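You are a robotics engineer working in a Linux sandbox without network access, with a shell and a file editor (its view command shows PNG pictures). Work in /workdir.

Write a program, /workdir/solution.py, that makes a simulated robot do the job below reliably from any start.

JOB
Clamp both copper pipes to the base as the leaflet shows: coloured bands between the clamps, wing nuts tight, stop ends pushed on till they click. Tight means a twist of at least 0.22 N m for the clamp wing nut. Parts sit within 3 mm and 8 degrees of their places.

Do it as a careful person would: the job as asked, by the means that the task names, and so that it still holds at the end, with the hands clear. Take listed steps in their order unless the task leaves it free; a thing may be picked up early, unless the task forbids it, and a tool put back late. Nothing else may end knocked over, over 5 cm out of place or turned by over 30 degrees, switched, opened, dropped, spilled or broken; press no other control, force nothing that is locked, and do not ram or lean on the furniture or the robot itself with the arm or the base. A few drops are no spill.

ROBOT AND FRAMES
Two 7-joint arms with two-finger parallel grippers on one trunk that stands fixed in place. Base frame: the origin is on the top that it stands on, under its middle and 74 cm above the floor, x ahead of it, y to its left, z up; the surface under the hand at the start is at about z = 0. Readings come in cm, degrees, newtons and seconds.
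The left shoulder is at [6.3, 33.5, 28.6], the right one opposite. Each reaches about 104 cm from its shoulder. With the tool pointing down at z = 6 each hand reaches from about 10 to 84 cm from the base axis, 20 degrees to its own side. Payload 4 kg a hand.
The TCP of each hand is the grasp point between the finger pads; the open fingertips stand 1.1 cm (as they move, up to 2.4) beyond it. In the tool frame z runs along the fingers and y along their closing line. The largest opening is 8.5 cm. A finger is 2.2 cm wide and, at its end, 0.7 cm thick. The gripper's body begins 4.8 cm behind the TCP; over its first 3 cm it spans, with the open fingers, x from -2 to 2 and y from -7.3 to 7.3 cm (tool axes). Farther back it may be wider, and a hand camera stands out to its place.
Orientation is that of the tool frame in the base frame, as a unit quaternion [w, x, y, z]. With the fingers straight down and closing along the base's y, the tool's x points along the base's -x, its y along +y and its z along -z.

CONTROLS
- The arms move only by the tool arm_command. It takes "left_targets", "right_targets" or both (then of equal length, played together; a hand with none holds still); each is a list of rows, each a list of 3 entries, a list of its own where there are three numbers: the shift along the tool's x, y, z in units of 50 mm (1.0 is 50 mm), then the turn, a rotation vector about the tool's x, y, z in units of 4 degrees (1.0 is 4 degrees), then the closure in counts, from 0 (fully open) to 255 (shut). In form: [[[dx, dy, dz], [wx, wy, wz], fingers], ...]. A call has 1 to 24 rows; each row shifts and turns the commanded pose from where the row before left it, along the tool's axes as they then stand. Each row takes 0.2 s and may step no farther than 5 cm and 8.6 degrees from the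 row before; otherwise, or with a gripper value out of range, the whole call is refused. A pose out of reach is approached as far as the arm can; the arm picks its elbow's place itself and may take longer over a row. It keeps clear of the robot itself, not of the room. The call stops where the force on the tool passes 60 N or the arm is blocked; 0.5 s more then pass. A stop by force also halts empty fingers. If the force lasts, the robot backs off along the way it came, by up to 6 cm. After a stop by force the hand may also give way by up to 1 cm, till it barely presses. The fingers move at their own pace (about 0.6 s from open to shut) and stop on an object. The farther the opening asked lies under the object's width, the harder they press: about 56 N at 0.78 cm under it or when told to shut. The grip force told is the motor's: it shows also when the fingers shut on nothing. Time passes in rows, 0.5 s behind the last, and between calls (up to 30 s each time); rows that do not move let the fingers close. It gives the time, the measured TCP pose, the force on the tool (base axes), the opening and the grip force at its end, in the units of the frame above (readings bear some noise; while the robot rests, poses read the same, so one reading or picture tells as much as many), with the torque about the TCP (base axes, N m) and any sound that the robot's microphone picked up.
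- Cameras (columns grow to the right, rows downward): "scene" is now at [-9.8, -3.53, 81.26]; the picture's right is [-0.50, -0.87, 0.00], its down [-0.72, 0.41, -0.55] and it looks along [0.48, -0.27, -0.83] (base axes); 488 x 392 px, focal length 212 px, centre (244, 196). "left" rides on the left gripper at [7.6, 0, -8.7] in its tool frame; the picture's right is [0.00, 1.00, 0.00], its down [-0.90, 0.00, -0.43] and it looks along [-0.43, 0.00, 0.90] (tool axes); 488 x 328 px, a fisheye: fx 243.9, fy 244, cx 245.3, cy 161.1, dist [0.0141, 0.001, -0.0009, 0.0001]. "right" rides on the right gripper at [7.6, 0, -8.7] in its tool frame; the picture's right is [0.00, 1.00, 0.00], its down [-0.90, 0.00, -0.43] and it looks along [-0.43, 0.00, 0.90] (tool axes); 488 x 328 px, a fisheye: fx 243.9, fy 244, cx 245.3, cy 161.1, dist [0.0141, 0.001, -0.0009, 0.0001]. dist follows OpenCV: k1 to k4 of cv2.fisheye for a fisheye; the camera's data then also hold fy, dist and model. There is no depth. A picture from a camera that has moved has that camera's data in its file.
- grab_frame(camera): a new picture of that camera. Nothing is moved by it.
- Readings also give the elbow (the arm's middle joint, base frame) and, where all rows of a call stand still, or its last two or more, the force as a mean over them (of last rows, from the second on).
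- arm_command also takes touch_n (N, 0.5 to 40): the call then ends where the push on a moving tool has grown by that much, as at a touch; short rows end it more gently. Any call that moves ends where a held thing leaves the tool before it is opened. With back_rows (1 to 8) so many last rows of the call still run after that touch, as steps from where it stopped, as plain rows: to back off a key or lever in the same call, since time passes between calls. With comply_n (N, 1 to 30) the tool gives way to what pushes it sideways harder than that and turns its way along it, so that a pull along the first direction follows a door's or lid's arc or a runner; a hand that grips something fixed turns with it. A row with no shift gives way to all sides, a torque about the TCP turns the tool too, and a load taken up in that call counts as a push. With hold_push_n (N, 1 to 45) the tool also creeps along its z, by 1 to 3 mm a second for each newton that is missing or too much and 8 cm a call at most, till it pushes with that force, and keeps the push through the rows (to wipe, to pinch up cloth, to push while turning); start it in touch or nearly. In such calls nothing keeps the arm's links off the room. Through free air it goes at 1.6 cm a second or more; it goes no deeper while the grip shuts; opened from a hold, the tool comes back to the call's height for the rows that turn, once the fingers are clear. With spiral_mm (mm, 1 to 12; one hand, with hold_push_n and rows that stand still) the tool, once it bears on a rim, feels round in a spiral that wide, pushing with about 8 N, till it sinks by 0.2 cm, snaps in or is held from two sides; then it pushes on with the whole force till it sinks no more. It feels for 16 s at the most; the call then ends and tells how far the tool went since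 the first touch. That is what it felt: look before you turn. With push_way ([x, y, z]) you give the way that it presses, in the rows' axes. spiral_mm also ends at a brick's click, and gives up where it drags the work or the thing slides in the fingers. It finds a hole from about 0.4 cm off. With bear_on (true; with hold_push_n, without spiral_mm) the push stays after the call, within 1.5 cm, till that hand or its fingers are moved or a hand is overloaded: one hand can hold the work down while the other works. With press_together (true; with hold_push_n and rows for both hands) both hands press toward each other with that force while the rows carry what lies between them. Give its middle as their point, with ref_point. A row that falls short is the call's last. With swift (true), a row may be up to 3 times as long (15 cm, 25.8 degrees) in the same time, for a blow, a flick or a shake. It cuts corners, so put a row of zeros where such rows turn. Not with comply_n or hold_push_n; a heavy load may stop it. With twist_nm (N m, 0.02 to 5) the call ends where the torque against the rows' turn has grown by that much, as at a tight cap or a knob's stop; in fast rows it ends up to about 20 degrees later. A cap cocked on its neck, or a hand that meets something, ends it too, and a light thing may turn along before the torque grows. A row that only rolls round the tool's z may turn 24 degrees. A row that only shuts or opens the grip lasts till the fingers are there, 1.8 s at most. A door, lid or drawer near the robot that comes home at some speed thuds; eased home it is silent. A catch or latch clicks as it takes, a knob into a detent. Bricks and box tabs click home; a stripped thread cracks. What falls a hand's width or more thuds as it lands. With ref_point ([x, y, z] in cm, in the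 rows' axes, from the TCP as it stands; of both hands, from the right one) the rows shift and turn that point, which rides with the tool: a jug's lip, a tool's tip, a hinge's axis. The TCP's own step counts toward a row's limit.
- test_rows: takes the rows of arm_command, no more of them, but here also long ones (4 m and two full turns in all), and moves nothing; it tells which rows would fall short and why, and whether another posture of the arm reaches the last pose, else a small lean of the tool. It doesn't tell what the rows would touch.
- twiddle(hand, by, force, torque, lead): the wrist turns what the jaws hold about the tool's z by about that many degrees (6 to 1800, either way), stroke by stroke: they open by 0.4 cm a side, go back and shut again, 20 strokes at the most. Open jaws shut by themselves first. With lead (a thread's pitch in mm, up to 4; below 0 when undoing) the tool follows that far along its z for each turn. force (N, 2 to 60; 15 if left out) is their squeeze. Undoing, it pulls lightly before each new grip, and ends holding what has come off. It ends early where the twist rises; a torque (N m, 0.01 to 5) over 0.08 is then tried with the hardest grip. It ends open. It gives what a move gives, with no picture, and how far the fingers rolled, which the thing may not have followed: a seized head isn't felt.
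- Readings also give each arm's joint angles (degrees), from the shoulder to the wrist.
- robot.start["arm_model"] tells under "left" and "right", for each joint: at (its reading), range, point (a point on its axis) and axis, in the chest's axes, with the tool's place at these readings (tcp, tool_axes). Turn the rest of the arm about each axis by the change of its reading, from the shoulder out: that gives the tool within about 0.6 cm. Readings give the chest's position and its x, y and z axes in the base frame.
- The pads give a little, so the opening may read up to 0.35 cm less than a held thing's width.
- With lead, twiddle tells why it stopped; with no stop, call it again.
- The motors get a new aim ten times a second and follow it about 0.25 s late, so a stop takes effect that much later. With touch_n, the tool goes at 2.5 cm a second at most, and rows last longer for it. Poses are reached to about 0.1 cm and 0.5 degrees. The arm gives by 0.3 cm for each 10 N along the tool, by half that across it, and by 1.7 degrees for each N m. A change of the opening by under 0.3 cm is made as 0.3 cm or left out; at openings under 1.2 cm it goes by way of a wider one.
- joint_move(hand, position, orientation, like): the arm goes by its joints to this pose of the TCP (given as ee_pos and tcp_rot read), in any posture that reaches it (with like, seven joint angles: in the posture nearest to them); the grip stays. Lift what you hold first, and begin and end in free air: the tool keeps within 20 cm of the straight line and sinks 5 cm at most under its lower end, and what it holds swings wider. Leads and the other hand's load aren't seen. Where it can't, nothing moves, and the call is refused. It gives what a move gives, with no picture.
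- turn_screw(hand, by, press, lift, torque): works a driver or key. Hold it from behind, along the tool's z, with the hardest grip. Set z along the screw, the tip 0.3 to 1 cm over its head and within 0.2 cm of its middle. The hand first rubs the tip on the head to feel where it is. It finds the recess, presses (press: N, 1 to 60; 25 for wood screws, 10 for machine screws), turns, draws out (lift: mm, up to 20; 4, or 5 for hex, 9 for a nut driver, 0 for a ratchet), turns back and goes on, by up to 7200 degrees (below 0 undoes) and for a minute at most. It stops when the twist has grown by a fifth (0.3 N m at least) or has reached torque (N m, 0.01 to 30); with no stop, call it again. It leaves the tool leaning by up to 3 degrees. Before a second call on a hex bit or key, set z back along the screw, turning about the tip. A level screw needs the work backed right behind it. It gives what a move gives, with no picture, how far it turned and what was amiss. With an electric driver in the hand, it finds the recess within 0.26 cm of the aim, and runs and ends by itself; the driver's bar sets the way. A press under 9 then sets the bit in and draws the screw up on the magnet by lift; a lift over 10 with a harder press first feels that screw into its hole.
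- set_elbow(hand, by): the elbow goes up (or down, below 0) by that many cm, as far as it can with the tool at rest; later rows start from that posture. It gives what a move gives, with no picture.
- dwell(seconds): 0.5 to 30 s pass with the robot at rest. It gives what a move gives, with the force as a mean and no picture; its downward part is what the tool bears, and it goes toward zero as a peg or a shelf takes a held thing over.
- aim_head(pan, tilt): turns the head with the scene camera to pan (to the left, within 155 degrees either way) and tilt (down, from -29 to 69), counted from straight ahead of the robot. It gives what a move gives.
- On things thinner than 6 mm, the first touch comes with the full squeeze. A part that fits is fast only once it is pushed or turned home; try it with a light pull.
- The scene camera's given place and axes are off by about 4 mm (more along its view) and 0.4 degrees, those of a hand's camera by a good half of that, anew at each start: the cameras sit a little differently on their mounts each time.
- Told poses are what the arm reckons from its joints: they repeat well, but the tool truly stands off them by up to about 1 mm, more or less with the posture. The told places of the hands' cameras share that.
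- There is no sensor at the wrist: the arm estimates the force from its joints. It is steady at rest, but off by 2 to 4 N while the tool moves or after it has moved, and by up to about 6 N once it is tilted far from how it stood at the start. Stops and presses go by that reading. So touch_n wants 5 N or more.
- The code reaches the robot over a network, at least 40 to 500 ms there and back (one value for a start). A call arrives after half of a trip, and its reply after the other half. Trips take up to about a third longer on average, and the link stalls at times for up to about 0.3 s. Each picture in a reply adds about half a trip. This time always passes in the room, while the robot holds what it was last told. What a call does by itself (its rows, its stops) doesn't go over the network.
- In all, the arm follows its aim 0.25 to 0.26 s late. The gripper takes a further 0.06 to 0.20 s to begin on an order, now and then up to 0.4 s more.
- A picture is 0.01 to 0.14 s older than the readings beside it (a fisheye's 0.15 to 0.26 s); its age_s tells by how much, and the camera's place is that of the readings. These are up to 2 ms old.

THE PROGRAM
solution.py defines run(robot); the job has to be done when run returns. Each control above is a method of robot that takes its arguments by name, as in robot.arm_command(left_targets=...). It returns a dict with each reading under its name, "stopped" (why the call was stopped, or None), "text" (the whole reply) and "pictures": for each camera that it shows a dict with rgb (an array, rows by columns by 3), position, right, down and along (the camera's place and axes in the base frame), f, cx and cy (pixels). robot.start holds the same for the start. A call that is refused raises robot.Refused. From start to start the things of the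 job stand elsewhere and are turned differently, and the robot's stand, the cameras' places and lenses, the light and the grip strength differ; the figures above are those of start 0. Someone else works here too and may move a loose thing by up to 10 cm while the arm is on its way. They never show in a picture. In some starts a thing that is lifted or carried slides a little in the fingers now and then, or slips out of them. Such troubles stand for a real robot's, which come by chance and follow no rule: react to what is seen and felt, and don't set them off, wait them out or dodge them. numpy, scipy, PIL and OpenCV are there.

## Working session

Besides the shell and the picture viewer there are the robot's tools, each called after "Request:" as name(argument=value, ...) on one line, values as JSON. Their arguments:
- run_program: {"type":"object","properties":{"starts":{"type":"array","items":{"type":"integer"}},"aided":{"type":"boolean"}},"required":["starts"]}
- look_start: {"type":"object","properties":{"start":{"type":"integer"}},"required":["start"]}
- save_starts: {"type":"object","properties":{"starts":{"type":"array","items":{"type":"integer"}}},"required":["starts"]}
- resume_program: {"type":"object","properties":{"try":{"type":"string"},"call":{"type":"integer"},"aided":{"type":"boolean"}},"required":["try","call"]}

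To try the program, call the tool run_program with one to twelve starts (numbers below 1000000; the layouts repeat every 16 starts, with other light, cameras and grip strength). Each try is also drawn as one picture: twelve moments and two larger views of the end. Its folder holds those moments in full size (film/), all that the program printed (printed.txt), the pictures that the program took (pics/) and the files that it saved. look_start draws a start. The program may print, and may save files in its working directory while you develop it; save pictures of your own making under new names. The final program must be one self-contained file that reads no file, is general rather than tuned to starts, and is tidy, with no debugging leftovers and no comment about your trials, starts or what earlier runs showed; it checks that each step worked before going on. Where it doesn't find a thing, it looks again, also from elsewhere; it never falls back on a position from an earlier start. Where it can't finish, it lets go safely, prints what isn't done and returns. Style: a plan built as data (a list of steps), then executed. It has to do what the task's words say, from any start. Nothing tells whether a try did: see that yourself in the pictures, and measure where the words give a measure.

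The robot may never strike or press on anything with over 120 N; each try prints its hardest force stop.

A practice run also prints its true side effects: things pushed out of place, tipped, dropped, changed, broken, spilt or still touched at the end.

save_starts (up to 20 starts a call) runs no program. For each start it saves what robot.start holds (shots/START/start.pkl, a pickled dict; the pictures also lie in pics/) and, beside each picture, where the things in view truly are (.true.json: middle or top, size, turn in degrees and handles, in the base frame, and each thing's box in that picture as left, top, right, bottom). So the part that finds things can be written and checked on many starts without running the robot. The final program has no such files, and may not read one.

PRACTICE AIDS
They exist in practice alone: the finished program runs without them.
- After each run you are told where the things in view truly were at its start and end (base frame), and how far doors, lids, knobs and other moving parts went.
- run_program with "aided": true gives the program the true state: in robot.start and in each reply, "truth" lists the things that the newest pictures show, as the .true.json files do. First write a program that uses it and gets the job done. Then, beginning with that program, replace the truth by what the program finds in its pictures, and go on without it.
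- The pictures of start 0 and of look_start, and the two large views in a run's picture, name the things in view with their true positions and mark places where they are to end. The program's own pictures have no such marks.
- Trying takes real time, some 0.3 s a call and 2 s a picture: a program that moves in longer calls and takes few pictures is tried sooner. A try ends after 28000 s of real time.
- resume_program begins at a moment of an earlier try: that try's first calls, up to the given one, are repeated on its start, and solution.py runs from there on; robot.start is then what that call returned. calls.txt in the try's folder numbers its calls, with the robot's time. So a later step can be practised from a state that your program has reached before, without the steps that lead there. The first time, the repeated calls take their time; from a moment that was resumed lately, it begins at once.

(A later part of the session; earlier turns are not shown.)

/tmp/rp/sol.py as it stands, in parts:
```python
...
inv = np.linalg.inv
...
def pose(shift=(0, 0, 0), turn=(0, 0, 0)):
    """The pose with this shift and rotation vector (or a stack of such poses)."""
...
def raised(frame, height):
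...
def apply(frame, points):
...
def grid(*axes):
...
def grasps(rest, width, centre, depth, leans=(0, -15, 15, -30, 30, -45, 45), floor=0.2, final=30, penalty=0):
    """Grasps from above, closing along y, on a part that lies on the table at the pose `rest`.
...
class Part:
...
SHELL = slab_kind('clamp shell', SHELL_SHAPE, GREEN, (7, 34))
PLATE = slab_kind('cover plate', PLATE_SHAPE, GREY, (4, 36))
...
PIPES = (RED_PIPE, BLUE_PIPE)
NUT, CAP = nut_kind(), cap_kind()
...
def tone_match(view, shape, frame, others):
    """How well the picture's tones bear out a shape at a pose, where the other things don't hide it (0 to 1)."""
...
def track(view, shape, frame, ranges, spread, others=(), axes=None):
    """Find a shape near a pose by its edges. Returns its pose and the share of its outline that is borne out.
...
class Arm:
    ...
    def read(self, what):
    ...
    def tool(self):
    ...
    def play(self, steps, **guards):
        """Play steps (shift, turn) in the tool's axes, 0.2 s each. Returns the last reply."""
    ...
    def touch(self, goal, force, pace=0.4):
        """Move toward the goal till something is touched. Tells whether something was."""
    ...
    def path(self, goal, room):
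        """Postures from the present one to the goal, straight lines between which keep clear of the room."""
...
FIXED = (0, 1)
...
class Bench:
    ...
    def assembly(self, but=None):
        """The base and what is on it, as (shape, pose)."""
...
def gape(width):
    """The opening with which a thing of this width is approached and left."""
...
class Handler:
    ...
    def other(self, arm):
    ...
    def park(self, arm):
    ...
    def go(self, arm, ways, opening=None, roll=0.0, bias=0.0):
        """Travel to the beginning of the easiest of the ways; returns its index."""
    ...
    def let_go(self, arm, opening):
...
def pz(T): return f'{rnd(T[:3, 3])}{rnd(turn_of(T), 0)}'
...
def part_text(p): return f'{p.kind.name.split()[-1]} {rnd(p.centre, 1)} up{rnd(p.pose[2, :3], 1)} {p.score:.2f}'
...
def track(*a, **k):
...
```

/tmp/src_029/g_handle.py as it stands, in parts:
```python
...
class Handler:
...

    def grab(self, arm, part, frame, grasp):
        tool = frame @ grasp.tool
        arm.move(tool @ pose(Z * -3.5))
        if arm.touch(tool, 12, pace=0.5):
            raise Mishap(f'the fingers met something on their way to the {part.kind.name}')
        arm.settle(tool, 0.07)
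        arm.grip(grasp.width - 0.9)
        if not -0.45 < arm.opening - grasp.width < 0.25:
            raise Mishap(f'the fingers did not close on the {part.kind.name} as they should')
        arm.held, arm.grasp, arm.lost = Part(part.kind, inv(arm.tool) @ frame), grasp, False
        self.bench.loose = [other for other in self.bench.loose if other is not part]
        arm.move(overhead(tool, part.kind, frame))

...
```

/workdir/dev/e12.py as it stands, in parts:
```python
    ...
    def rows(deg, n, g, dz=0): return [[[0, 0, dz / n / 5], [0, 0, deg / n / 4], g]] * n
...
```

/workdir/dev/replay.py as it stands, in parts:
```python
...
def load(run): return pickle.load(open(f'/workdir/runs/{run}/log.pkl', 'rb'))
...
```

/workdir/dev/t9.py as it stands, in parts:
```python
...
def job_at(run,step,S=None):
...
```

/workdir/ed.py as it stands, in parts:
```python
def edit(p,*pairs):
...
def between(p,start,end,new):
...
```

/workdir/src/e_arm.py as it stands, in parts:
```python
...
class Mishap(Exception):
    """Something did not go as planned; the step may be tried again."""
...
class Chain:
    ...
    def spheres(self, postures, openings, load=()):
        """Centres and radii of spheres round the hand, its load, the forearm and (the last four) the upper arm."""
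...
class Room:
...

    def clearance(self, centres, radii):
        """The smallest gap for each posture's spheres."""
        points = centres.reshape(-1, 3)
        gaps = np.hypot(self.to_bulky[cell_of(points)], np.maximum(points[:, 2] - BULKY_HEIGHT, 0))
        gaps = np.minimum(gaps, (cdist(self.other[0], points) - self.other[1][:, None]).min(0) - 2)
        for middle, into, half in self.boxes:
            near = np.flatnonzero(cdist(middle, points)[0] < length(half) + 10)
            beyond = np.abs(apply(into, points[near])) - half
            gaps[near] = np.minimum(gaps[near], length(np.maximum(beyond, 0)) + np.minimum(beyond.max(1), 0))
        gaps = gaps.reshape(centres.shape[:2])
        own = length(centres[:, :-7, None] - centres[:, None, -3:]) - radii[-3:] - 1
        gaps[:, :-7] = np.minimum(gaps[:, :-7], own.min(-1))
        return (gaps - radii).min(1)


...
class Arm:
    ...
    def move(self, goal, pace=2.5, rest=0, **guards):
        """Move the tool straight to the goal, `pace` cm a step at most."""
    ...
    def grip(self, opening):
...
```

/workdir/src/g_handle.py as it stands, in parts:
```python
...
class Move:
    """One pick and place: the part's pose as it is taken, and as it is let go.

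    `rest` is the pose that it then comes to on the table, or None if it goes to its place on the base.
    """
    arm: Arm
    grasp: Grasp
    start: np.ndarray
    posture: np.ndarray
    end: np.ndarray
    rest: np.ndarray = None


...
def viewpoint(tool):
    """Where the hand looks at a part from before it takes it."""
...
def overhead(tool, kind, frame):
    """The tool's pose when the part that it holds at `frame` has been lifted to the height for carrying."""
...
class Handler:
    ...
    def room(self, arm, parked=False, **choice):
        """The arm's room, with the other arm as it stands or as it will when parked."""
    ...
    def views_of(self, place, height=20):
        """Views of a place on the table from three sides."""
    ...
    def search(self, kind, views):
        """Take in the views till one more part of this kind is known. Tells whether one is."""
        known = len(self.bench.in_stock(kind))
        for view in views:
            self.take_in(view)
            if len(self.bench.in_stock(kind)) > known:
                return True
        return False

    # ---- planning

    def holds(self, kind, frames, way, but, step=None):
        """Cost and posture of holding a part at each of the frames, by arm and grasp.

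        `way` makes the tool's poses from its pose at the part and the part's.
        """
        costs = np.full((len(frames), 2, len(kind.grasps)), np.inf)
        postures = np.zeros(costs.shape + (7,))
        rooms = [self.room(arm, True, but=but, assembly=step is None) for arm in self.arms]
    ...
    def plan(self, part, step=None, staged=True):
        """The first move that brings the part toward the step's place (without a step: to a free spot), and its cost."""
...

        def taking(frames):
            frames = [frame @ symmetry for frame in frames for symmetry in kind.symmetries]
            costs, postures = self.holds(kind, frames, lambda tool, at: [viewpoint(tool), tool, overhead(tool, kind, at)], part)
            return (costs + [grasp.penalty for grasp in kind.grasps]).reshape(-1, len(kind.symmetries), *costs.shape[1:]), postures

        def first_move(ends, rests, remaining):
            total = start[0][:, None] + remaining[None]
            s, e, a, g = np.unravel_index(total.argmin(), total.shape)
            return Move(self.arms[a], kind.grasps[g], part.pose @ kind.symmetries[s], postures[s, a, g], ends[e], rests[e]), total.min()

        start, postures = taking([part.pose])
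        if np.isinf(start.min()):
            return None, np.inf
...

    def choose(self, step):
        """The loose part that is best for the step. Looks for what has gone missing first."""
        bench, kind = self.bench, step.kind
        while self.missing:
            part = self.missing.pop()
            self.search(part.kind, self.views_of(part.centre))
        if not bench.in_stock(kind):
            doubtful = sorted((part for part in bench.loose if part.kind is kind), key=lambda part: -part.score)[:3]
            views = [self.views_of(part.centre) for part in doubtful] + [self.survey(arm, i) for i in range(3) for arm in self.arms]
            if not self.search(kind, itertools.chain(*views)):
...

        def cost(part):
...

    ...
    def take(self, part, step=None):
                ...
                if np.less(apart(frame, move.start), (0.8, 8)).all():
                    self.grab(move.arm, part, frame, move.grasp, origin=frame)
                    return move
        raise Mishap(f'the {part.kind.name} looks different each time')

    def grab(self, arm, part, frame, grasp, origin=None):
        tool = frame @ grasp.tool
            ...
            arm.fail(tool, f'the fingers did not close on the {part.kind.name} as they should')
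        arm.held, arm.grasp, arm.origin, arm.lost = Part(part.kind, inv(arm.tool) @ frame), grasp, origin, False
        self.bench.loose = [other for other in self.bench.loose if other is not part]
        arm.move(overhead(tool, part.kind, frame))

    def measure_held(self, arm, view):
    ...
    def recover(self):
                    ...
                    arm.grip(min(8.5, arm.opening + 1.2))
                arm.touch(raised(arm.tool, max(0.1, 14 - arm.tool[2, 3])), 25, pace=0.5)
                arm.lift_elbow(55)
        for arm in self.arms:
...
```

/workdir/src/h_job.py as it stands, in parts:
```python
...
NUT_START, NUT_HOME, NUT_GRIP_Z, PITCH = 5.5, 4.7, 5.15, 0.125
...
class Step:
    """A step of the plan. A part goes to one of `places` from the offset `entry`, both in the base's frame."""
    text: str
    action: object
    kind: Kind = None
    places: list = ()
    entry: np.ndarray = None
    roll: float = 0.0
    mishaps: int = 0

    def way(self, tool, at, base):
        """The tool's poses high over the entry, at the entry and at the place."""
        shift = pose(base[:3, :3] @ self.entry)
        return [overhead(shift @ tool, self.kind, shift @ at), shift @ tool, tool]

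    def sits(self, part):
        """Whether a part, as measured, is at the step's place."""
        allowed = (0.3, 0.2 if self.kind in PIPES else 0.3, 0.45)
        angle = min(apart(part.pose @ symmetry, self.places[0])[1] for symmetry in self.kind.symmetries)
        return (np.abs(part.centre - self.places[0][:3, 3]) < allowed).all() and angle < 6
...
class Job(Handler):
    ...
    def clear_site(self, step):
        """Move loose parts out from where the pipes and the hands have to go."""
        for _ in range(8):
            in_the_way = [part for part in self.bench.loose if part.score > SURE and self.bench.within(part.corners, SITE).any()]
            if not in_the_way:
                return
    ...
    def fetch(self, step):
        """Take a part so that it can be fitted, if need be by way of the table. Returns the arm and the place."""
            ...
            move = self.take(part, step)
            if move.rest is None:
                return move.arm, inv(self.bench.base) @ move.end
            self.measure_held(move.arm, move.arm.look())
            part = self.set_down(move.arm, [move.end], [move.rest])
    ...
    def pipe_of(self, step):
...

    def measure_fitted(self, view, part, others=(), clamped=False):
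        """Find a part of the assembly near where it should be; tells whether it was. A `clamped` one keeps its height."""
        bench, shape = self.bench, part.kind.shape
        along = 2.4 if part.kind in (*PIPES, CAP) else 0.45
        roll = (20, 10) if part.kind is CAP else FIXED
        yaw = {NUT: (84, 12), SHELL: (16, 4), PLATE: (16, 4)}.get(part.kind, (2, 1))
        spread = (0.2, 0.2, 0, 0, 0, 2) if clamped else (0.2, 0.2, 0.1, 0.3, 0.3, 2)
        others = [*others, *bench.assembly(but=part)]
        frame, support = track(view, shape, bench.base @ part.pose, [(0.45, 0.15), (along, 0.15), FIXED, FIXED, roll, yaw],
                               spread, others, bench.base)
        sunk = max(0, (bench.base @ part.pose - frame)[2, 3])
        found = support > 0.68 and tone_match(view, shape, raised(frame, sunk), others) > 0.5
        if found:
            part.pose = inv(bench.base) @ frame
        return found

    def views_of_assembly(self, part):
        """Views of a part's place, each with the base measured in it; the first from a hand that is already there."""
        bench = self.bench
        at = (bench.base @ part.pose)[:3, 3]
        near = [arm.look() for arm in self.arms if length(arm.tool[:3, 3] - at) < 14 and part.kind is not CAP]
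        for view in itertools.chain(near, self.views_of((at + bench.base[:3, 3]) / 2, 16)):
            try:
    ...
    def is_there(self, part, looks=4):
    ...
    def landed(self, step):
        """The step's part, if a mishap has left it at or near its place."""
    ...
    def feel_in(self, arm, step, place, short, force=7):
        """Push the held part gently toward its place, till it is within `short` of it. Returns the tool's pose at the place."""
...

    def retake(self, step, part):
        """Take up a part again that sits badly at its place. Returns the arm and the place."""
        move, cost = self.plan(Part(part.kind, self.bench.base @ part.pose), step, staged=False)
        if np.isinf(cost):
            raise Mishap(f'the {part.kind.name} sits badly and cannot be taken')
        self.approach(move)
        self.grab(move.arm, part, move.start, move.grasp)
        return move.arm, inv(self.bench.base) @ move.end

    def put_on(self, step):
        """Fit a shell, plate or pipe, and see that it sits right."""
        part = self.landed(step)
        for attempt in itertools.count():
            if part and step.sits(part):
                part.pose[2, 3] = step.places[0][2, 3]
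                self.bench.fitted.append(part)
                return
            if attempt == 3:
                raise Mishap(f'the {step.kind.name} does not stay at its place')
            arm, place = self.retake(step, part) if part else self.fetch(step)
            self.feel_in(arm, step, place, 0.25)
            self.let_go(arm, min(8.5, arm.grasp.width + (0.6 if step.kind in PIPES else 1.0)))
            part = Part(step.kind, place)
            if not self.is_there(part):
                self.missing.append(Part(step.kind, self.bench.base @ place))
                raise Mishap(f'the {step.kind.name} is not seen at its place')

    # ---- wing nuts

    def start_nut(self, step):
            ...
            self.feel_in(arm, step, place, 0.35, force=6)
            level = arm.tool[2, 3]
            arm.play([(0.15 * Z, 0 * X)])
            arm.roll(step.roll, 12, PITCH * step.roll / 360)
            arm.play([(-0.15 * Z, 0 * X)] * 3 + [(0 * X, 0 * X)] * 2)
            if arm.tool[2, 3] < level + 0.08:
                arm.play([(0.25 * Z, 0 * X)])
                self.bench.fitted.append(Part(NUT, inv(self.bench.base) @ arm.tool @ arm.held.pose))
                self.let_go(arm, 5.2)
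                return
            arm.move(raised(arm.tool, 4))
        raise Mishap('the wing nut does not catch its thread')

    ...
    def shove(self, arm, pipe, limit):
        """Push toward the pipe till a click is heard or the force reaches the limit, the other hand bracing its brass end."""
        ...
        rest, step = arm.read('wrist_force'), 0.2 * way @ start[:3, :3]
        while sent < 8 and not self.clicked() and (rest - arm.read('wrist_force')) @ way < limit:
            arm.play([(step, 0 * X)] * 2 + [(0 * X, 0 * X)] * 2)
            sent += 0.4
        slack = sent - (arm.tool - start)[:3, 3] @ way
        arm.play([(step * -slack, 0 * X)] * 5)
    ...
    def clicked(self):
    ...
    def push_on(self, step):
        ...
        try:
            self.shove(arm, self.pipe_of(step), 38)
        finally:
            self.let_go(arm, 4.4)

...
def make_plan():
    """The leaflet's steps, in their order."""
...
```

```bash
cd /workdir; grep -h "shove" runs/0[23]*/trace.txt | cut -c1-260
```

```text
 737 1412.9   shove True -1.0:5/-8 -1.1:12/-8 -1.6:10/-8 -1.7:15/-8 -1.7:21/-8 -1.9:26/-8 -2.0:29/-10 -2.1:32/-12 -2.2:34/-14 -2.3:34/-16 -3.0:33/-20 -2.8:1/-17 
 734 1699.8   shove True 39.2:8/-3 38.8:8/-3 38.7:14/-3 38.5:16/-5 38.3:20/-8 38.1:25/-11 37.7:23/-14 37.3:25/-14 37.5:2/-11 
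 787 1811.2   shove True 4.2:-6/6 4.2:-13/8 4.4:-18/7 4.9:-16/8 4.9:-1/7 
 733 1377.6   shove False 39.1:10/-5 38.6:8/-5 38.5:12/-5 38.4:18/-6 38.2:21/-7 37.9:23/-10 37.7:28/-13 37.5:32/-15 37.2:34/-18 37.0:36/-22 36.9:39/-23 36.7:40/-25 37.2:6/-19 
 763 1446.1   shove True 40.8:8/-5 40.8:14/-5 40.7:18/-6 40.5:21/-7 40.3:24/-10 39.9:24/-11 40.0:1/-11 
 825 1560.9   shove True 3.6:-6/6 3.7:-10/6 4.2:-9/6 4.3:-14/6 4.4:-19/6 4.5:-22/7 4.6:-26/10 5.1:-25/13 5.4:-26/14 5.3:0/13 
 776 1383.2   shove True 38.5:9/-7 38.4:14/-7 38.2:14/-8 37.8:17/-8 37.8:0/-8 
 796 1435.9   RECOVER <run_path>.Mishap: the fingers do not meet the pipe's end where they should ['run', 'action', 'press_home', 'shove', 'touch_end']
 819 1501.7   RECOVER <run_path>.Mishap: the fingers do not meet the pipe's end where they should ['run', 'action', 'press_home', 'shove', 'touch_end']
 842 1568.7   RECOVER <run_path>.Mishap: the fingers do not meet the pipe's end where they should ['run', 'action', 'press_home', 'shove', 'touch_end']
```

```bash
cd /workdir; python3 cl.py 032_start108 708 745 | cut -c1-150; python3 - <<'E'
import sys; sys.path.insert(0,'dev')
from replay import *
L=load('032_start108')
for j in range(717,742):
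    c,k,r=L['replies'][j]
    if not isinstance(r,str): print(j+1, r['left_ft_torque'], r['left_tcp_rot'], r['left_joint angles'], r['right_wrist_force'], r['right_ee_pos'])
E
G=shove python3 tr.py 031_start104; G='STEP|RECOV|fitted|touch_end' python3 tr.py 031_start104 730 2000 | cut -c1-200
```

```text
708 arm l [-0.04 -0.02 0.0]  -> [26.35 25.23 3.95] F[0 0 -1] o3.04  
709 arm l [-0.04 -0.01 0.0]  -> [26.33 25.37 3.9] F[1 0 -1] o3.04  
710 arm l [0.08 -0.03 -0.08]  -> [26.45 25.21 4.0] F[-1 0 0] o3.04  
711 arm l [-0.05 0.09 0.05]  -> [26.32 25.34 4.0] F[0 0 0] o3.04  
712 arm l [3.46 -0.09 -0.87] touch -> [26.28 23.94 3.93] F[-1 -1 0] o3.04 the force on the tool cha 
713 arm r [0 0 0.0]  -> [28.03 -62.0 30.01] F[-1 0 -1] o0.55  
714 joi r   -> [41.59 -34.6 19.88] F[0 2 -2] o0.55  
715 joi r   -> [25.84 -7.15 11.89] F[1 1 0] o0.55  
716 arm r [0 0 7.94] touch -> [25.85 -7.14 3.94] F[0 0 0] o0.55  
717 arm r [1.79 0.01 -0.01] touch -> [25.81 -6.35 3.94] F[-1 -1 0] o0.55 the force on the tool cha 
718 arm r [0.25 0 -0.0]  -> [25.82 -6.36 3.93] F[-2 -4 0] o0.55  
719 arm l [0.39 0 -0.1]  -> [26.28 23.97 3.95] F[1 8 2] o3.04  
720 arm l [0.39 0 -0.1]  -> [26.29 23.83 3.92] F[1 12 1] o3.04  
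721 arm l [0.39 0 -0.1]  -> [26.25 23.29 3.94] F[1 10 -1] o3.04  
722 arm l [0.39 0 -0.1]  -> [26.24 23.26 3.95] F[1 16 -1] o3.04  
723 arm l [0.39 0 -0.1]  -> [26.21 23.09 3.94] F[0 21 -1] o3.04  
724 arm l [0.39 0 -0.1]  -> [26.07 22.96 3.94] F[-1 24 -1] o3.04  
725 arm l [0.39 0 -0.1]  -> [26.02 22.68 3.96] F[-1 26 0] o3.04  
726 arm l [0.39 0 -0.1]  -> [25.96 22.51 3.96] F[-2 28 0] o3.04  
727 arm l [0.39 0 -0.1]  -> [25.96 22.31 3.95] F[-2 30 0] o3.04  
728 arm l [0.39 0 -0.1]  -> [25.92 22.1 3.96] F[-2 34 1] o3.04  
729 arm l [0.39 0 -0.1]  -> [25.88 21.93 3.96] F[-2 36 -1] o3.04  
730 arm l [0.39 0 -0.1]  -> [25.88 21.83 3.95] F[-1 36 -3] o3.04  
731 arm l [0.39 0 -0.1]  -> [25.89 21.75 3.97] F[-1 37 -4] o3.04  
732 arm l [0.39 0 -0.1]  -> [25.94 21.51 3.93] F[0 36 -6] o3.04  
733 arm l [0.39 0 -0.1]  -> [25.97 21.48 3.93] F[-1 36 -5] o3.04  
734 arm l [0.39 0 -0.1]  -> [25.99 21.43 4.05] F[0 36 -6] o3.04  
735 arm l [0.39 0 -0.1]  -> [26.04 21.28 4.03] F[-1 -1 -7] o3.04 the arm was blocked; the  
736 arm l [0 0 0.0]  -> [26.05 21.31 3.92] F[-1 0 0] o4.44  
737 arm l [-2.71 0.1 -7.53]  -> [26.0 21.23 12.22] F[-1 2 0] o4.44  
718 [0.01, 0.16, 0.32] [0.089, -0.695, 0.707, 0.093] [15.9, 35.2, -31.8, 139.2, 55.6, 34.8, -6.5] [-1.9, -4.3, 0.1] [25.82, -6.36, 3.93]
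719 [0.1, 0.1, 0.33] [0.092, -0.696, 0.706, 0.096] [16.3, 35.4, -31.8, 138.9, 55.3, 35.3, -6.6] [-1.7, -4.3, 0.4] [25.82, -6.36, 3.93]
720 [0.02, -0.06, 0.37] [0.094, -0.696, 0.705, 0.098] [16.7, 35.6, -31.9, 138.5, 54.8, 35.8, -6.7] [-1.6, -4.4, 0.1] [25.82, -6.36, 3.93]
721 [0.18, -0.3, 0.13] [0.092, -0.697, 0.705, 0.097] [17.2, 35.7, -32.2, 138.0, 54.2, 36.1, -6.8] [0.3, -6.4, 0.7] [25.82, -6.37, 3.93]
722 [0.22, -0.3, 0.16] [0.095, -0.697, 0.703, 0.1] [17.6, 35.9, -32.2, 137.7, 53.8, 36.7, -6.9] [0.3, -6.4, 0.9] [25.82, -6.37, 3.93]
723 [0.37, -0.5, 0.38] [0.096, -0.697, 0.703, 0.103] [18.0, 36.2, -32.3, 137.3, 53.4, 37.2, -7.0] [0.3, -7.3, 1.2] [25.81, -6.43, 3.91]
724 [0.35, -0.32, 0.01] [0.097, -0.697, 0.702, 0.105] [18.4, 36.3, -32.5, 137.1, 52.9, 37.6, -7.1] [1.1, -9.4, 0.9] [25.83, -6.56, 3.92]
725 [0.28, -0.2, 0.16] [0.097, -0.697, 0.702, 0.106] [18.8, 36.5, -32.7, 136.7, 52.4, 38.0, -7.2] [0.1, -9.8, 0.0] [25.8, -6.74, 3.89]
726 [0.33, -0.23, 0.02] [0.099, -0.697, 0.702, 0.108] [19.2, 36.7, -32.8, 136.3, 52.0, 38.4, -7.2] [0.3, -12.2, 0.0] [25.76, -6.89, 3.91]
727 [0.34, -0.34, -0.1] [0.1, -0.697, 0.702, 0.109] [19.6, 36.9, -32.9, 136.0, 51.7, 38.8, -7.3] [0.7, -13.9, 1.1] [25.75, -7.08, 3.88]
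728 [0.39, -0.32, -0.07] [0.101, -0.697, 0.701, 0.11] [20.0, 37.1, -33.0, 135.6, 51.3, 39.3, -7.4] [0.7, -17.7, 1.5] [25.76, -7.25, 3.89]
729 [0.34, -0.32, -0.22] [0.102, -0.697, 0.701, 0.112] [20.4, 37.3, -33.1, 135.3, 51.0, 39.7, -7.6] [0.6, -20.2, 1.9] [25.75, -7.41, 3.89]
730 [0.5, -0.21, 0.04] [0.105, -0.697, 0.7, 0.115] [20.9, 37.6, -33.2, 134.9, 50.7, 40.4, -7.7] [0.5, -21.4, 2.1] [25.73, -7.49, 3.88]
731 [0.44, -0.17, 0.17] [0.108, -0.696, 0.7, 0.118] [21.3, 37.9, -33.3, 134.5, 50.4, 41.1, -7.8] [0.2, -23.1, 2.7] [25.72, -7.55, 3.88]
732 [0.54, -0.09, 0.12] [0.111, -0.695, 0.7, 0.12] [21.8, 38.2, -33.4, 133.9, 50.2, 41.8, -7.9] [-0.5, -25.5, 2.8] [25.68, -7.78, 3.88]
733 [0.67, -0.04, 0.29] [0.115, -0.694, 0.7, 0.123] [22.3, 38.6, -33.4, 133.4, 50.0, 42.6, -8.1] [-0.5, -25.7, 2.8] [25.68, -7.79, 3.88]
734 [0.77, 0.11, 0.26] [0.118, -0.694, 0.699, 0.127] [22.6, 38.7, -33.6, 133.1, 49.6, 43.4, -8.1] [-0.3, -26.2, 2.6] [25.68, -7.82, 3.87]
735 [-0.02, -0.08, 0.12] [0.121, -0.692, 0.7, 0.127] [23.5, 38.7, -32.8, 132.7, 49.1, 43.4, -7.6] [0.3, -2.1, 0.4] [25.72, -7.97, 3.89]
736 [0.33, 0.19, 0.17] [0.118, -0.692, 0.701, 0.125] [23.4, 38.7, -32.7, 133.0, 49.5, 42.9, -7.8] [0.3, -1.7, 0.0] [25.71, -7.95, 3.88]
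737 [-0.1, -0.1, -0.04] [0.121, -0.692, 0.7, 0.127] [15.1, 26.0, -42.4, 128.4, 34.0, 55.8, 8.1] [0.4, -1.6, -0.4] [25.71, -7.95, 3.86]Traceback (most recent call last):
  File "/workdir/cl.py", line 6, in <module>
    c,k,r=L['replies'][j]
          ~~~~~~~~~~~~^^^
IndexError: list index out of range
Traceback (most recent call last):
  File "<stdin>", line 5, in <module>
IndexError: list index out of range
```

```bash
cd /workdir; python3 - <<'E'
import sys,glob,os; sys.path.insert(0,'dev')
from replay import *
for d in sorted(glob.glob('runs/03[012]_*')):
    run=os.path.basename(d)
    try: L=load(run)
    except Exception: continue
    R=L['replies']
    for j,(c,k,r) in enumerate(R):
        if c!='arm_command' or isinstance(r,str): continue
        h='left' if 'left_targets' in k else 'right'; rows=k[h+'_targets']
        if len(rows)==5 and abs(rows[0][0][2]+0.03)<1e-6 and rows[0][0][0]==0:
            print(run,j+1,' | '.join(f"{x[2][h+'_ee_pos'][2]:.2f} F{x[2][h+'_wrist_force'][2]:.0f}" for x in R[j-3:j+3] if not isinstance(x[2],str)))
E
```

```text
030_start5 453 8.23 F-1 | 8.23 F2 | 8.03 F-4 | 8.11 F-11 | 8.02 F-10 | 8.01 F-1
030_start5 591 8.26 F0 | 8.26 F2 | 8.04 F0 | 8.04 F-7 | 8.02 F-5 | 8.04 F2
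031_start103 457 7.96 F2 | 7.96 F4 | 7.80 F1 | 7.85 F-11 | 7.80 F-8 | 7.81 F0
031_start103 593 8.18 F2 | 8.18 F5 | 7.95 F-3 | 8.11 F-12 | 7.98 F-8 | 7.98 F0
032_start106 477 8.23 F0 | 8.23 F2 | 8.00 F-3 | 8.32 F-12 | 12.70 F-16 | 11.98 F-14
032_start107 513 8.23 F-2 | 8.23 F-0 | 8.12 F-2 | 8.27 F-10 | 8.14 F-8 | 8.21 F1
032_start107 657 8.27 F0 | 8.27 F2 | 8.16 F2 | 8.16 F-3 | 8.16 F-1 | 8.14 F1
032_start108 477 8.42 F-2 | 8.34 F0 | 8.20 F1 | 8.29 F-10 | 8.20 F-5 | 8.19 F-1
032_start108 605 8.16 F-0 | 8.16 F1 | 8.06 F-2 | 8.06 F-10 | 8.06 F-6 | 8.05 F-2
```

```bash
cd /workdir; G='RECOVER|STEP|look_ar|plate|take|search' python3 tr.py 032_start104 | cut -c1-200; python3 tr.py 032_start104 60 80 | cut -c1-100;  G='RECOVER|STEP|take|GIVE' python3 tr.py 031_start104 | cut -c1-200 | tail -12
```

```text
0 STEP 0 find the base and the parts cpu 0
72 look_around base [33.2 -18.08 0][0 0 0] mounts ['[.34 -.29 .17][0 0 0]' '[-.16 .13 -.82][0 0 0]']
plate [8.1 -2.5 .5] up[0 0 1] .87
plate [26.8 -38.2 .5] up[0 0 1] .91
72 STEP 1 put a lower shell on stud 1 cpu 21
89 take right lean 15 open 6.67 q[4 24 -1 118 8 52 16] final
108 STEP 2 put a lower shell on stud 2 cpu 28
117 take right lean 15 open 6.67 q[71 41 -4 85 -7 41 34] final
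134 STEP 3 clear the way for the pipes cpu 34
134 STEP 4 lay the red pipe in the shells cpu 34
143 take right lean 15 open 2.16 q[45 40 3 85 9 66 -141] final
160 STEP 5 lay the blue pipe in the shells cpu 40
171 take right lean 0 open 2.16 q[-2 25 0 111 0 44 -88] final
188 STEP 6 put an upper shell on stud 1 cpu 46
202 RECOVER the fingers did not close on the clamp shell as they should ['run' 'action' 'put_on' 'fetch' 'take' 'grab' 'fail']
205 STEP 6 put an upper shell on stud 1 cpu 48
224 take right lean 15 open 6.67 q[71 51 0 63 4 80 13] final
243 STEP 7 put an upper shell on stud 2 cpu 55
262 take right lean 30 open 6.72 q[-94 28 -28 127 -1 55 153] final
286 STEP 8 put a cover plate on stud 1 cpu 61
286 choose plate [26.9 -38.4 .5] up[0 0 1] .94
291 inspect right plate [26.9 -38.2 .5] up[0 0 1] .90 moved [.2 .1]
299 take right lean 30 open 7.49 q[-3 29 -1 119 9 61 9] final
321 STEP 9 put a cover plate on stud 2 cpu 68
321 choose plate [8.1 -2.5 .5] up[0 0 1] .87
330 inspect left plate [8.3 -2.8 .5] up[0 0 1] .93 moved [.3 .7]
330 RECOVER the cover plate cannot be taken as it lies ['run' 'action' 'put_on' 'fetch' 'take']
332 STEP 9 put a cover plate on stud 2 cpu 69
341 choose plate [8.3 -2.8 .5] up[0 0 1] .63
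349 inspect left plate [8.3 -2.7 .5] up[0 0 1] .93 moved [0 .1]
349 RECOVER the cover plate cannot be taken as it lies ['run' 'action' 'put_on' 'fetch' 'take']
351 STEP 9 put a cover plate on stud 2 cpu 73
360 choose plate [8.3 -2.7 .5] up[0 0 1] .63
367 inspect left plate [8.3 -2.8 .5] up[0 0 1] .93 moved [0 .1]
367 RECOVER the cover plate cannot be taken as it lies ['run' 'action' 'put_on' 'fetch' 'take']
369 STEP 9 put a cover plate on stud 2 cpu 76
378 choose plate [8.3 -2.8 .5] up[0 0 1] .63
386 inspect left plate [8.3 -2.7 .5] up[0 0 1] .92 moved [0 .1]
386 GIVE UP the cover plate cannot be taken as it lies
72 base [.35 .08 .18][.2 0 -.2] s1 at [33.43 -17.96 .18]
72 look_around base [33.2 -18.08 0][0 0 0] mounts ['[.34 -.29 .17][0 0 0]' '[-.16 .13 -.82][0 0 0]']
nut [40.8 46.7 1] up[-.9 0 -.4] .43
shell [25.1 16.9 .9] up[0 0 -1] .96
nut [45.4 17.3 1] up[-.9 0 -.4] .91
pipe [44.2 -5.6 1.9] up[0 0 1] .88
shell [18.9 26.3 .9] up[0 0 1] .91
shell [12.3 -49.3 .9] up[0 0 -1] .93
plate [8.1 -2.5 .5] up[0 0 1] .87
end [15.4 -13.4 1.6] up[0 0 1] .88
pipe [45.6 -34.7 1.9] up[0 0 1] .87
end [17 -27.6 1.5] up[0 0 1] .85
plate [26.8 -38.2 .5] up[0 0 1] .91
nut [26.1 -60.3 1] up[-.9 0 -.4] .86
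shell [35.5 -33.4 .9] up[0 0 1] .85 cpu 20
72 STEP 1 put a lower shell on stud 1 cpu 21
72 choose shell [35.5 -33.4 .9] up[0 0 1] .85
80 inspect right shell [35.4 -33.2 .9] up[0 0 1] .97 moved [.2 .2]
129 STEP 3 clear the way for the pipes cpu 34
129 STEP 4 lay the red pipe in the shells cpu 34
143 take right lean 15 open 2.16 q[45 40 3 85 9 66 -141] final
175 RECOVER the red pipe does not keep still in the fingers ['run' 'action' 'put_on' 'feel_in' 'line_up']
181 STEP 4 lay the red pipe in the shells cpu 43
334 RECOVER no red pipe is to be found ['run' 'action' 'put_on' 'fetch' 'choose']
336 STEP 4 lay the red pipe in the shells cpu 70
485 RECOVER no red pipe is to be found ['run' 'action' 'put_on' 'fetch' 'choose']
487 STEP 4 lay the red pipe in the shells cpu 96
635 RECOVER no red pipe is to be found ['run' 'action' 'put_on' 'fetch' 'choose']
637 STEP 4 lay the red pipe in the shells cpu 122
785 GIVE UP no red pipe is to be found
```

```bash
cd /workdir; python3 pic.py 2 1.4 032_start104:330 :349 :15 :20; ls shots | tr '\n' ' '; python3 - <<'E'
import json,glob,os,numpy as np
seen={}
for d in sorted(glob.glob('/workdir/shots/*'),key=lambda s:int(os.path.basename(s))):
    n=int(os.path.basename(d)); T={}
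    for f in glob.glob(d+'/pics/*.true.json')+glob.glob(d+'/*.true.json'):
        J=json.load(open(f)); 
        for t in (J if isinstance(J,list) else J.get('things',[])): T[t['name']]=t
    if n==0: print(list(T))
    near=[(k,t.get('centre') or t.get('top')) for k,t in T.items() if any(w in k for w in('shell','plate','nut','stop','pipe')) and (t.get('centre') or t.get('top'))[0]<15]
    print(n,[(k[:14],[round(v) for v in c[:2]]) for k,c in near])
E
```

```text
0 1 10 11 12 13 14 15 2 3 4 5 6 7 8 9 ['clamp shell', 'clamp cover plate', 'red banded pipe', 'blue banded pipe', 'clamp wing nut', 'pipe stop end', 'blue pipe holder', 'red pipe holder', 'grey parts bin', 'pipe run leaflet']
0 []
1 [('clamp shell', [14, -10]), ('pipe stop end', [11, 16])]
2 []
3 [('clamp cover pl', [5, -14])]
4 []
5 []
6 [('clamp cover pl', [14, -45])]
7 []
8 []
9 [('clamp shell', [12, -9])]
10 []
11 []
12 []
13 [('clamp shell', [13, -7]), ('pipe stop end', [14, 13])]
14 []
15 []
```

View /tmp/m.png

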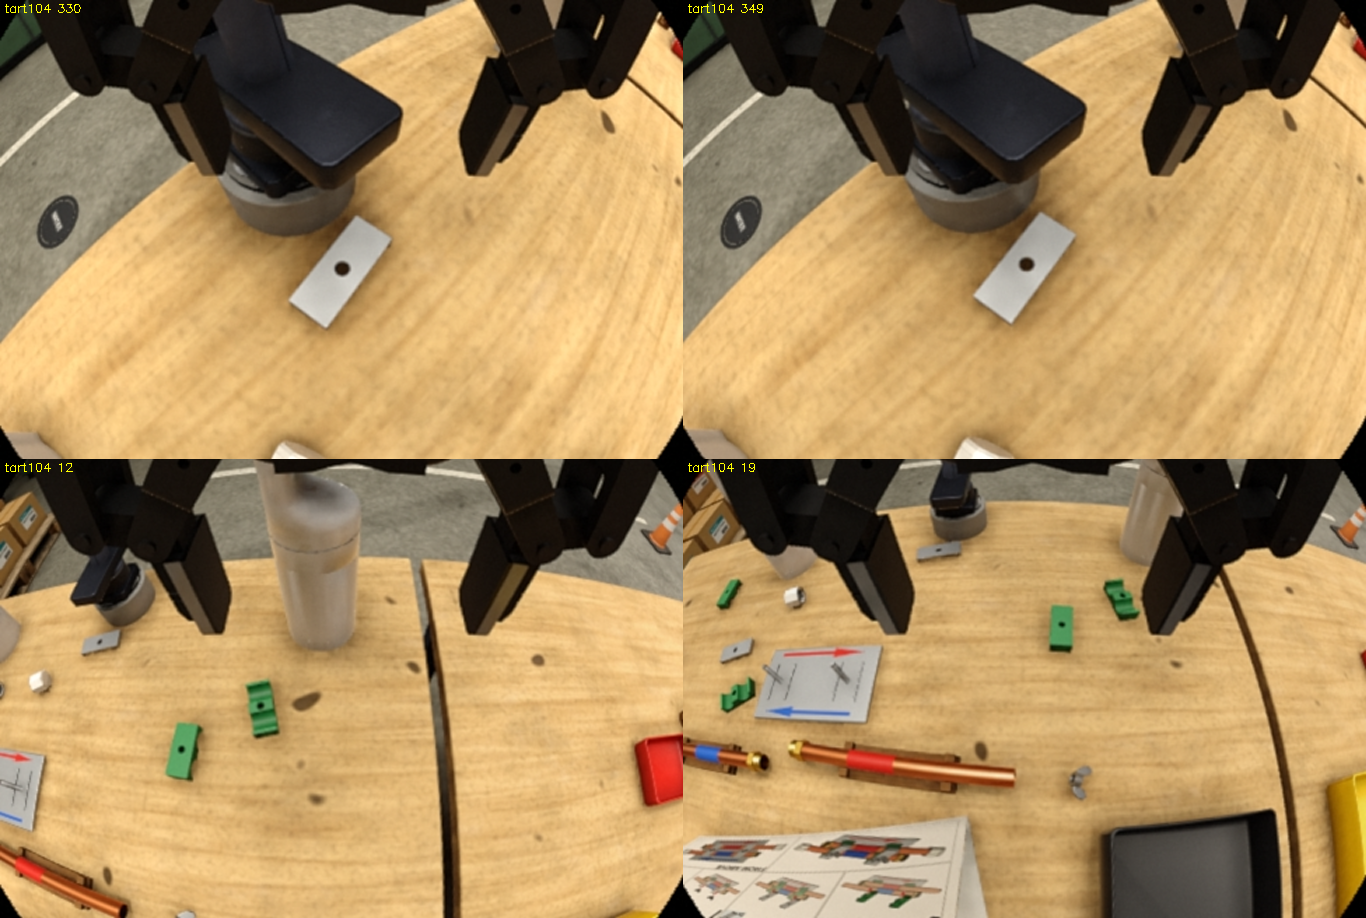

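```bash
cd /workdir; cat ed.py; cp -r src /tmp/src_032; python3 - <<'E'
from ed import *
edit('e_arm.py',
('''    def clearance(self, centres, radii):
        """The smallest gap for each posture's spheres."""
        points = centres.reshape(-1, 3)
        gaps = np.hypot(''','''    def gaps(self, centres):
        """How far each point is from the nearest thing."""
        points = centres.reshape(-1, 3)
        gaps = np.hypot('''),
('''        gaps = gaps.reshape(centres.shape[:2])
        own =''','''        return gaps.reshape(centres.shape[:-1])

    def way_out(self, part):
        """The shortest slide over the table (as a pose) that takes a part out from under whatever hangs over it."""
        shape, steps = part.kind.shape, np.arange(-8, 9)
        points = apply(part.pose, grid(*np.linspace(shape.low, shape.high, 5).T))
        shaft = np.vstack([points * (1, 1, 0) + Z * (points[:, 2].max() + rise) for rise in range(1, 11)])
        for shift in sorted(grid(steps, steps, [0]), key=length):
            if self.gaps(shaft + shift).min() > (0.7 if shift.any() else 0.1):
                return pose(shift + 0.15 * Z * shift.any())
        return np.eye(4)

    def clearance(self, centres, radii):
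        """The smallest gap for each posture's spheres."""
        gaps = self.gaps(centres)
        own ='''))
edit('g_handle.py',
('''    `rest` is the pose that it then comes to on the table, or None if it goes to its place on the base.
    """
    arm: Arm
    grasp: Grasp
    start: np.ndarray
    posture: np.ndarray
''','''    `way_out` is a slide before it is lifted. `rest` is the pose that it comes to on the table in the end,
    or None if it goes to its place on the base.
    """
    arm: Arm
    grasp: Grasp
    start: np.ndarray
    posture: np.ndarray
    way_out: np.ndarray
'''),
('''        def taking(frames):
            frames = [frame @ symmetry for frame in frames for symmetry in kind.symmetries]
            costs, postures = self.holds(kind, frames, lambda tool, at: [viewpoint(tool), tool, overhead(tool, kind, at)], part)
''','''        def taking(frames, out=np.eye(4)):
            frames = [frame @ symmetry for frame in frames for symmetry in kind.symmetries]
            costs, postures = self.holds(kind, frames, lambda tool, at: [viewpoint(tool), tool, overhead(out @ tool, kind, at)], part)
'''),
('''            return Move(self.arms[a], kind.grasps[g], part.pose @ kind.symmetries[s], postures[s, a, g], ends[e], rests[e]), total.min()

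        start, postures = taking([part.pose])
''','''            frame = part.pose @ kind.symmetries[s]
            return Move(self.arms[a], kind.grasps[g], frame, postures[s, a, g], way_out, ends[e], rests[e]), total.min()

        way_out = self.room(self.arms[0], True, but=part).way_out(part)
        start, postures = taking([part.pose], way_out)
'''),
('''    def choose(self, step):
        """The loose part that is best for the step. Looks for what has gone missing first."""
        bench, kind = self.bench, step.kind
        while self.missing:
            part = self.missing.pop()
            self.search(part.kind, self.views_of(part.centre))
''','''    def choose(self, step):
        """The loose part that is best for the step."""
        bench, kind = self.bench, step.kind
        self.find_missing()
'''),
('''    # ---- planning
''','''    def find_missing(self):
        while self.missing:
            part = self.missing.pop()
            self.search(part.kind, self.views_of(part.centre))

    # ---- planning
'''),
('''                    self.grab(move.arm, part, frame, move.grasp, origin=frame)
''','''                    self.grab(move.arm, part, frame, move.grasp)
                    if move.way_out[2, 3]:
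                        move.arm.move(move.way_out @ move.arm.tool, pace=0.7)
                    else:
                        move.arm.origin = frame
                    self.lift(move.arm)
'''),
('''    def grab(self, arm, part, frame, grasp, origin=None):''','''    def grab(self, arm, part, frame, grasp):'''),
('''frame), grasp, origin, False''','''frame), grasp, None, False'''),
('''        arm.move(overhead(tool, part.kind, frame))
''','''
    def lift(self, arm):
        arm.move(overhead(arm.tool, arm.held.kind, arm.tool @ arm.held.pose))
'''))
E
python3 - <<'E'
import sys; sys.path.insert(0,'/workdir/dev')
from t9 import *
import time
for run,step,kind in (('032_start104',9,'PLATE'),('032_start107',8,'PLATE')):
    S,job=job_at(run,step); st=S.make_plan()[step]
    for part in job.bench.loose:
        t=time.time(); w=job.room(job.arms[0],True,but=part).way_out(part); print(S.part_text(part),w[:3,3],round(time.time()-t,2))
        if part.kind is st.kind:
            m,c=job.plan(part,st); print('   ',c, m and (m.arm.name,S.pz(m.start@m.grasp.tool),m.posture.round(),m.rest is None))
E
```

```text
def edit(p,*pairs):
    p=p if p.startswith('/') else '/workdir/src/'+p; s=open(p).read()
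    for a,b in pairs:
        assert s.count(a)==1,(a,s.count(a)); s=s.replace(a,b)
    open(p,'w').write(s)
def between(p,start,end,new):
    p='/workdir/src/'+p; s=open(p).read(); assert s.count(start)==1,(start,s.count(start)); i=s.index(start); j=s.index(end,i+1) if end else len(s)
    open(p,'w').write(s[:i]+new+s[j:])
nut [40.8, 46.7, 1.0] up[-0.9, 0.0, -0.4] 0.43 [0. 0. 0.] 0.01
nut [45.4, 17.3, 1.0] up[-0.9, 0.0, -0.4] 0.91 [0. 0. 0.] 0.01
plate [8.1, -2.5, 0.5] up[0.0, 0.0, 1.0] 0.87 [3.   0.   0.15] 0.07
    127.08571784643121 ('left', '[8.97, -2.33, 1.94][171.0, 14.0, -46.0]', array([ 54.,  36.,   0., 116., -36.,  49., -34.]), True)
end [15.4, -13.4, 1.6] up[0.0, 0.0, 1.0] 0.88 [0. 0. 0.] 0.01
end [17.0, -27.6, 1.5] up[0.0, 0.0, 1.0] 0.85 [0. 0. 0.] 0.01
nut [26.1, -60.3, 1.0] up[-0.9, 0.0, -0.4] 0.86 [0. 0. 0.] 0.01
pipe [55.9, -1.9, 1.2] up[0.0, 0.0, 1.0] 0.33 [-5.    0.    0.15] 0.1
end [12.6, 28.0, 1.6] up[0.0, 0.0, 1.0] 0.89 [0. 0. 0.] 0.01
end [15.4, 19.3, 1.6] up[0.0, 0.0, 1.0] 0.86 [0. 0. 0.] 0.01
plate [39.5, 58.3, 0.5] up[0.0, 0.0, 1.0] 0.92 [0. 0. 0.] 0.01
    96.45122715330228 ('left', '[39.53, 58.29, 1.63][-180.0, 0.0, 0.0]', array([-35.,  32.,   1., 106.,  -1.,  41.,  37.]), True)
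nut [39.4, -18.7, 1.0] up[-0.9, 0.0, -0.4] 0.88 [0. 0. 0.] 0.01
plate [35.4, 4.1, 0.5] up[0.0, 0.0, 1.0] 0.93 [ 1.   -2.    0.15] 0.04
    89.9595306330878 ('left', '[35.35, 4.13, 1.63][174.0, -44.0, 0.0]', array([ 45.,  32.,   1., 108.,  -1.,  41., -14.]), True)
nut [35.7, 55.2, 1.0] up[-0.9, 0.0, -0.4] 0.88 [0. 0. 0.] 0.01
```

```bash
cd /workdir; python3 - <<'E'
from ed import *
edit('e_arm.py',("for rise in range(1, 11)])","for rise in range(11)])"))
edit('h_job.py',
('''        for _ in range(8):
            in_the_way =''','''        for _ in range(8):
            self.find_missing()
            in_the_way ='''),
('''        allowed = (0.3, 0.2 if self.kind in PIPES else 0.3, 0.45)
''','''        allowed = (0.4, 0.2 if self.kind in PIPES else 0.45, 0.01)
'''))
between('h_job.py','    def measure_fitted(','    def views_of_assembly','''    def measure_fitted(self, view, part, others=(), clamped=False):
        """Find a part of the assembly near where it should be; tells whether it was. A `clamped` pipe is only measured across.

        A picture tells distance poorly, so a part seen at about the expected height is taken to be at it.
        """
        bench, shape = self.bench, part.kind.shape
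        along = FIXED if clamped else (2.4 if part.kind in (*PIPES, CAP) else 0.45, 0.15)
        roll = (20, 10) if part.kind is CAP else FIXED
        yaw = {NUT: (84, 12), SHELL: (16, 4), PLATE: (16, 4)}.get(part.kind, (2, 1))
        spread = (0.2, 0, 0, 0, 0, 2) if clamped else (0.2, 0.2, 0.1, 0.3, 0.3, 2)
        others = [*others, *bench.assembly(but=part)]
        frame, support = track(view, shape, bench.base @ part.pose, [(0.45, 0.15), along, FIXED, FIXED, roll, yaw],
                               spread, others, bench.base)
        sunk = max(0, (bench.base @ part.pose - frame)[2, 3])
        if support < 0.68 or tone_match(view, shape, raised(frame, sunk), others) < 0.5:
            return False
        frame = inv(bench.base) @ frame
        sight, rise = (frame - inv(bench.base) @ view.camera)[:3, 3], (frame - part.pose)[2, 3]
        part.pose = pose(-sight * rise / sight[2]) @ frame if abs(rise) < 0.45 else frame
        return True

''')
between('h_job.py','    def retake(','    # ---- wing nuts','''    def retake(self, step, part):
        """Take up a part again that sits badly at its place, the way it was last held. Returns the arm and the place."""
        arm, symmetries = step.arm, np.array(part.kind.symmetries)
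        frames = self.bench.base @ part.pose @ symmetries
        self.park(self.other(arm))
        arm.grip(step.gape(step.grasp))
        best = self.go(arm, [[raised(tool, 8), tool] for tool in frames @ step.grasp.tool])
        self.grab(arm, part, frames[best], step.grasp)
        self.lift(arm)
        return arm, step.places[0] @ symmetries[best]

    def put_on(self, step):
        """Fit a shell, plate or pipe, and see that it sits right."""
        part = self.landed(step)
        for attempt in itertools.count():
            if part and step.sits(part):
                self.bench.fitted.append(part)
                return
            if attempt == 3:
                raise Mishap(f'the {step.kind.name} does not stay at its place')
            arm, place = self.retake(step, part) if part else self.fetch(step)
            self.feel_in(arm, step, place, 0.25)
            self.let_go(arm, step.gape(arm.grasp))
            part = Part(step.kind, place)
            if not self.is_there(part):
                self.missing.append(Part(step.kind, self.bench.base @ place))
                raise Mishap(f'the {step.kind.name} is not seen at its place')

''')
E
grep -n "def landed" -A9 src/h_job.py
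```

```text
110:    def landed(self, step):
111-        """The step's part, if a mishap has left it at or near its place."""
112-        part = Part(step.kind, step.places[0])
113-        if step.mishaps and self.is_there(part, 1):
114-            self.missing = [other for other in self.missing if not self.bench.within(other.centre[None], SITE).all()]
115-            return part
116-        return None
117-
118-    def aim(self, arm, step, place):
119-        """Look at the held part and its place. Returns the way by which it gets there."""
```

```bash
cd /workdir; python3 - <<'E'
from ed import *
edit('h_job.py',
('''    """A step of the plan. A part goes to one of `places` from the offset `entry`, both in the base's frame."""
''','''    """A step of the plan. A part goes to one of `places` from the offset `entry`, both in the base's frame.

    `arm` and `grasp` tell how the part was last brought there.
    """
'''),
('''    mishaps: int = 0

''','''    mishaps: int = 0
    arm: Arm = None
    grasp: Grasp = None

    @property
    def gape(self):
        """The opening with which the fingers leave the part; the pipes lie close together."""
        return min(8.5, self.grasp.width + (0.6 if self.kind in PIPES else 1.3))

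'''),
('''            if move.rest is None:
                return''','''            if move.rest is None:
                step.arm, step.grasp = move.arm, move.grasp
                return'''),
('arm.grip(step.gape(step.grasp))','arm.grip(step.gape)'),
('self.let_go(arm, step.gape(arm.grasp))','self.let_go(arm, step.gape)'),
('if step.mishaps and self.is_there(part, 1):','if step.arm and self.is_there(part, 1):'),
('''            level = arm.tool[2, 3]
            arm.play([(0.15 * Z, 0 * X)])
            arm.roll(step.roll, 12, PITCH * step.roll / 360)
            arm.play([(-0.15 * Z, 0 * X)] * 3 + [(0 * X, 0 * X)] * 2)
            if arm.tool[2, 3] < level + 0.08:
                arm.play([(0.25 * Z, 0 * X)])
                self.bench.fitted.append(Part(NUT, inv(self.bench.base) @ arm.tool @ arm.held.pose))
                self.let_go(arm, 5.2)
                return
            arm.move(raised(arm.tool, 4))
''','''            arm.play([(0.15 * Z, 0 * X)])
            arm.roll(step.roll, 12, PITCH * step.roll / 360)
            seated = arm.tool
            if arm.touch(raised(seated, 1.5), 7, pace=0.1):
                arm.move(seated, pace=0.15)
                self.bench.fitted.append(Part(NUT, inv(self.bench.base) @ seated @ arm.held.pose))
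                self.let_go(arm, step.gape)
                return
            self.lift(arm)
'''),
('''        while sent < 8 and not self.clicked() and (rest - arm.read('wrist_force')) @ way < limit:
            arm.play([(step, 0 * X)] * 2 + [(0 * X, 0 * X)] * 2)
            sent += 0.4
''','''        while sent < 8 and not self.clicked() and (rest - arm.read('wrist_force')) @ way < limit:
            arm.play([(step, 0 * X)] * 2 + [(0 * X, 0 * X)] * 2)
            sent += 0.4
'''),
('self.shove(arm, self.pipe_of(step), 38)','self.shove(arm, self.pipe_of(step), 30)'),
('''            self.let_go(arm, 4.4)''','''            self.let_go(arm, step.gape)'''))
edit('g_handle.py',
('''                arm.touch(raised(arm.tool, max(0.1, 14 - arm.tool[2, 3])), 25, pace=0.5)
''','''                high = raised(arm.tool, max(0.1, 14 - arm.tool[2, 3]))
                if arm.touch(high, 9 if arm.held else 25, pace=0.25) and arm.held:
                    self.let_go(arm, gape(arm.grasp.width))
'''))
E
sed -n '/def shove/,/def stand_clear/p' src/h_job.py
```

```text
    def shove(self, arm, pipe, limit):
        """Push toward the pipe till a click is heard or the force reaches the limit, the other hand bracing its brass end."""
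        helper, frame = self.other(arm), self.bench.base @ pipe.pose
        way, end = -frame[:3, 0], frame @ pose((-BRASS_END - 1.1, 0, -1.1))
        ends = [end @ turned(y=lean) @ DOWN @ turned(z=half_turn) @ pose(Z * -tip_reach(0))
                for lean in (0, -12) for half_turn in (0, 180)]
        self.touch_end(helper, ends, -way, np.repeat((0, 20), 2))
        helper.move(pose(-0.25 * way) @ helper.tool)
        start, sent = arm.tool, 0.0
        rest, step = arm.read('wrist_force'), 0.2 * way @ start[:3, :3]
        while sent < 8 and not self.clicked() and (rest - arm.read('wrist_force')) @ way < limit:
            arm.play([(step, 0 * X)] * 2 + [(0 * X, 0 * X)] * 2)
            sent += 0.4
        slack = sent - (arm.tool - start)[:3, 3] @ way
        arm.play([(step * -slack, 0 * X)] * 5)
        helper.move(pose(2 * way) @ helper.tool, pace=0.5)
        helper.move(raised(helper.tool, 8))

    def clicked(self):
        return 'snap' in self.link.heard or 'click' in self.link.heard

    def push_on(self, step):
        """Set a stop end on its pipe and push it on as far as the grip allows."""
        if self.landed(step):
            return
        arm, place = self.fetch(step)
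        self.link.heard = ''
        self.feel_in(arm, step, place, CAP_DEPTH - 0.3, force=8)
        try:
            self.shove(arm, self.pipe_of(step), 30)
        finally:
            self.let_go(arm, step.gape)

    def press_home(self, step):
        """See that a stop end is home on its pipe; one that has not clicked is pressed on with the fingertips."""
        bench, pipe = self.bench, self.pipe_of(step)
        for pressed in range(3):
            cap = Part(CAP, pipe.pose @ pose(X * CAP_HOME))
            if not self.is_there(cap):
                self.missing.append(Part(CAP, bench.base @ cap.pose))
                raise Setback('the stop end is not on its pipe')
            short = (inv(pipe.pose) @ cap.pose)[0, 3] - CAP_HOME
            if short < (0.6 if self.clicked() else 0.25 if pressed else -np.inf):
                bench.fitted.append(cap)
                return
            face = raised(levelled(bench.base @ pipe.pose), PIPE_Z) @ pose(X * (CAP_HOME + short + CAP_SHAPE.high[0]))
            arm = max(self.arms, key=lambda arm: arm.side * face[1, 0])
            self.park(self.other(arm))
            self.touch_end(arm, [face @ turned(y=lean) @ DOWN @ pose((-1.1, 0, -tip_reach(0))) for lean in (45, 35, 25)],
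                           -face[:3, 0], (0, 30, 60))
            self.shove(arm, pipe, 48)
            arm.move(pose(1.5 * face[:3, 0]) @ arm.tool)
            arm.move(raised(arm.tool, 8))
        raise Mishap('the stop end does not click')

    def stand_clear(self, step):
```

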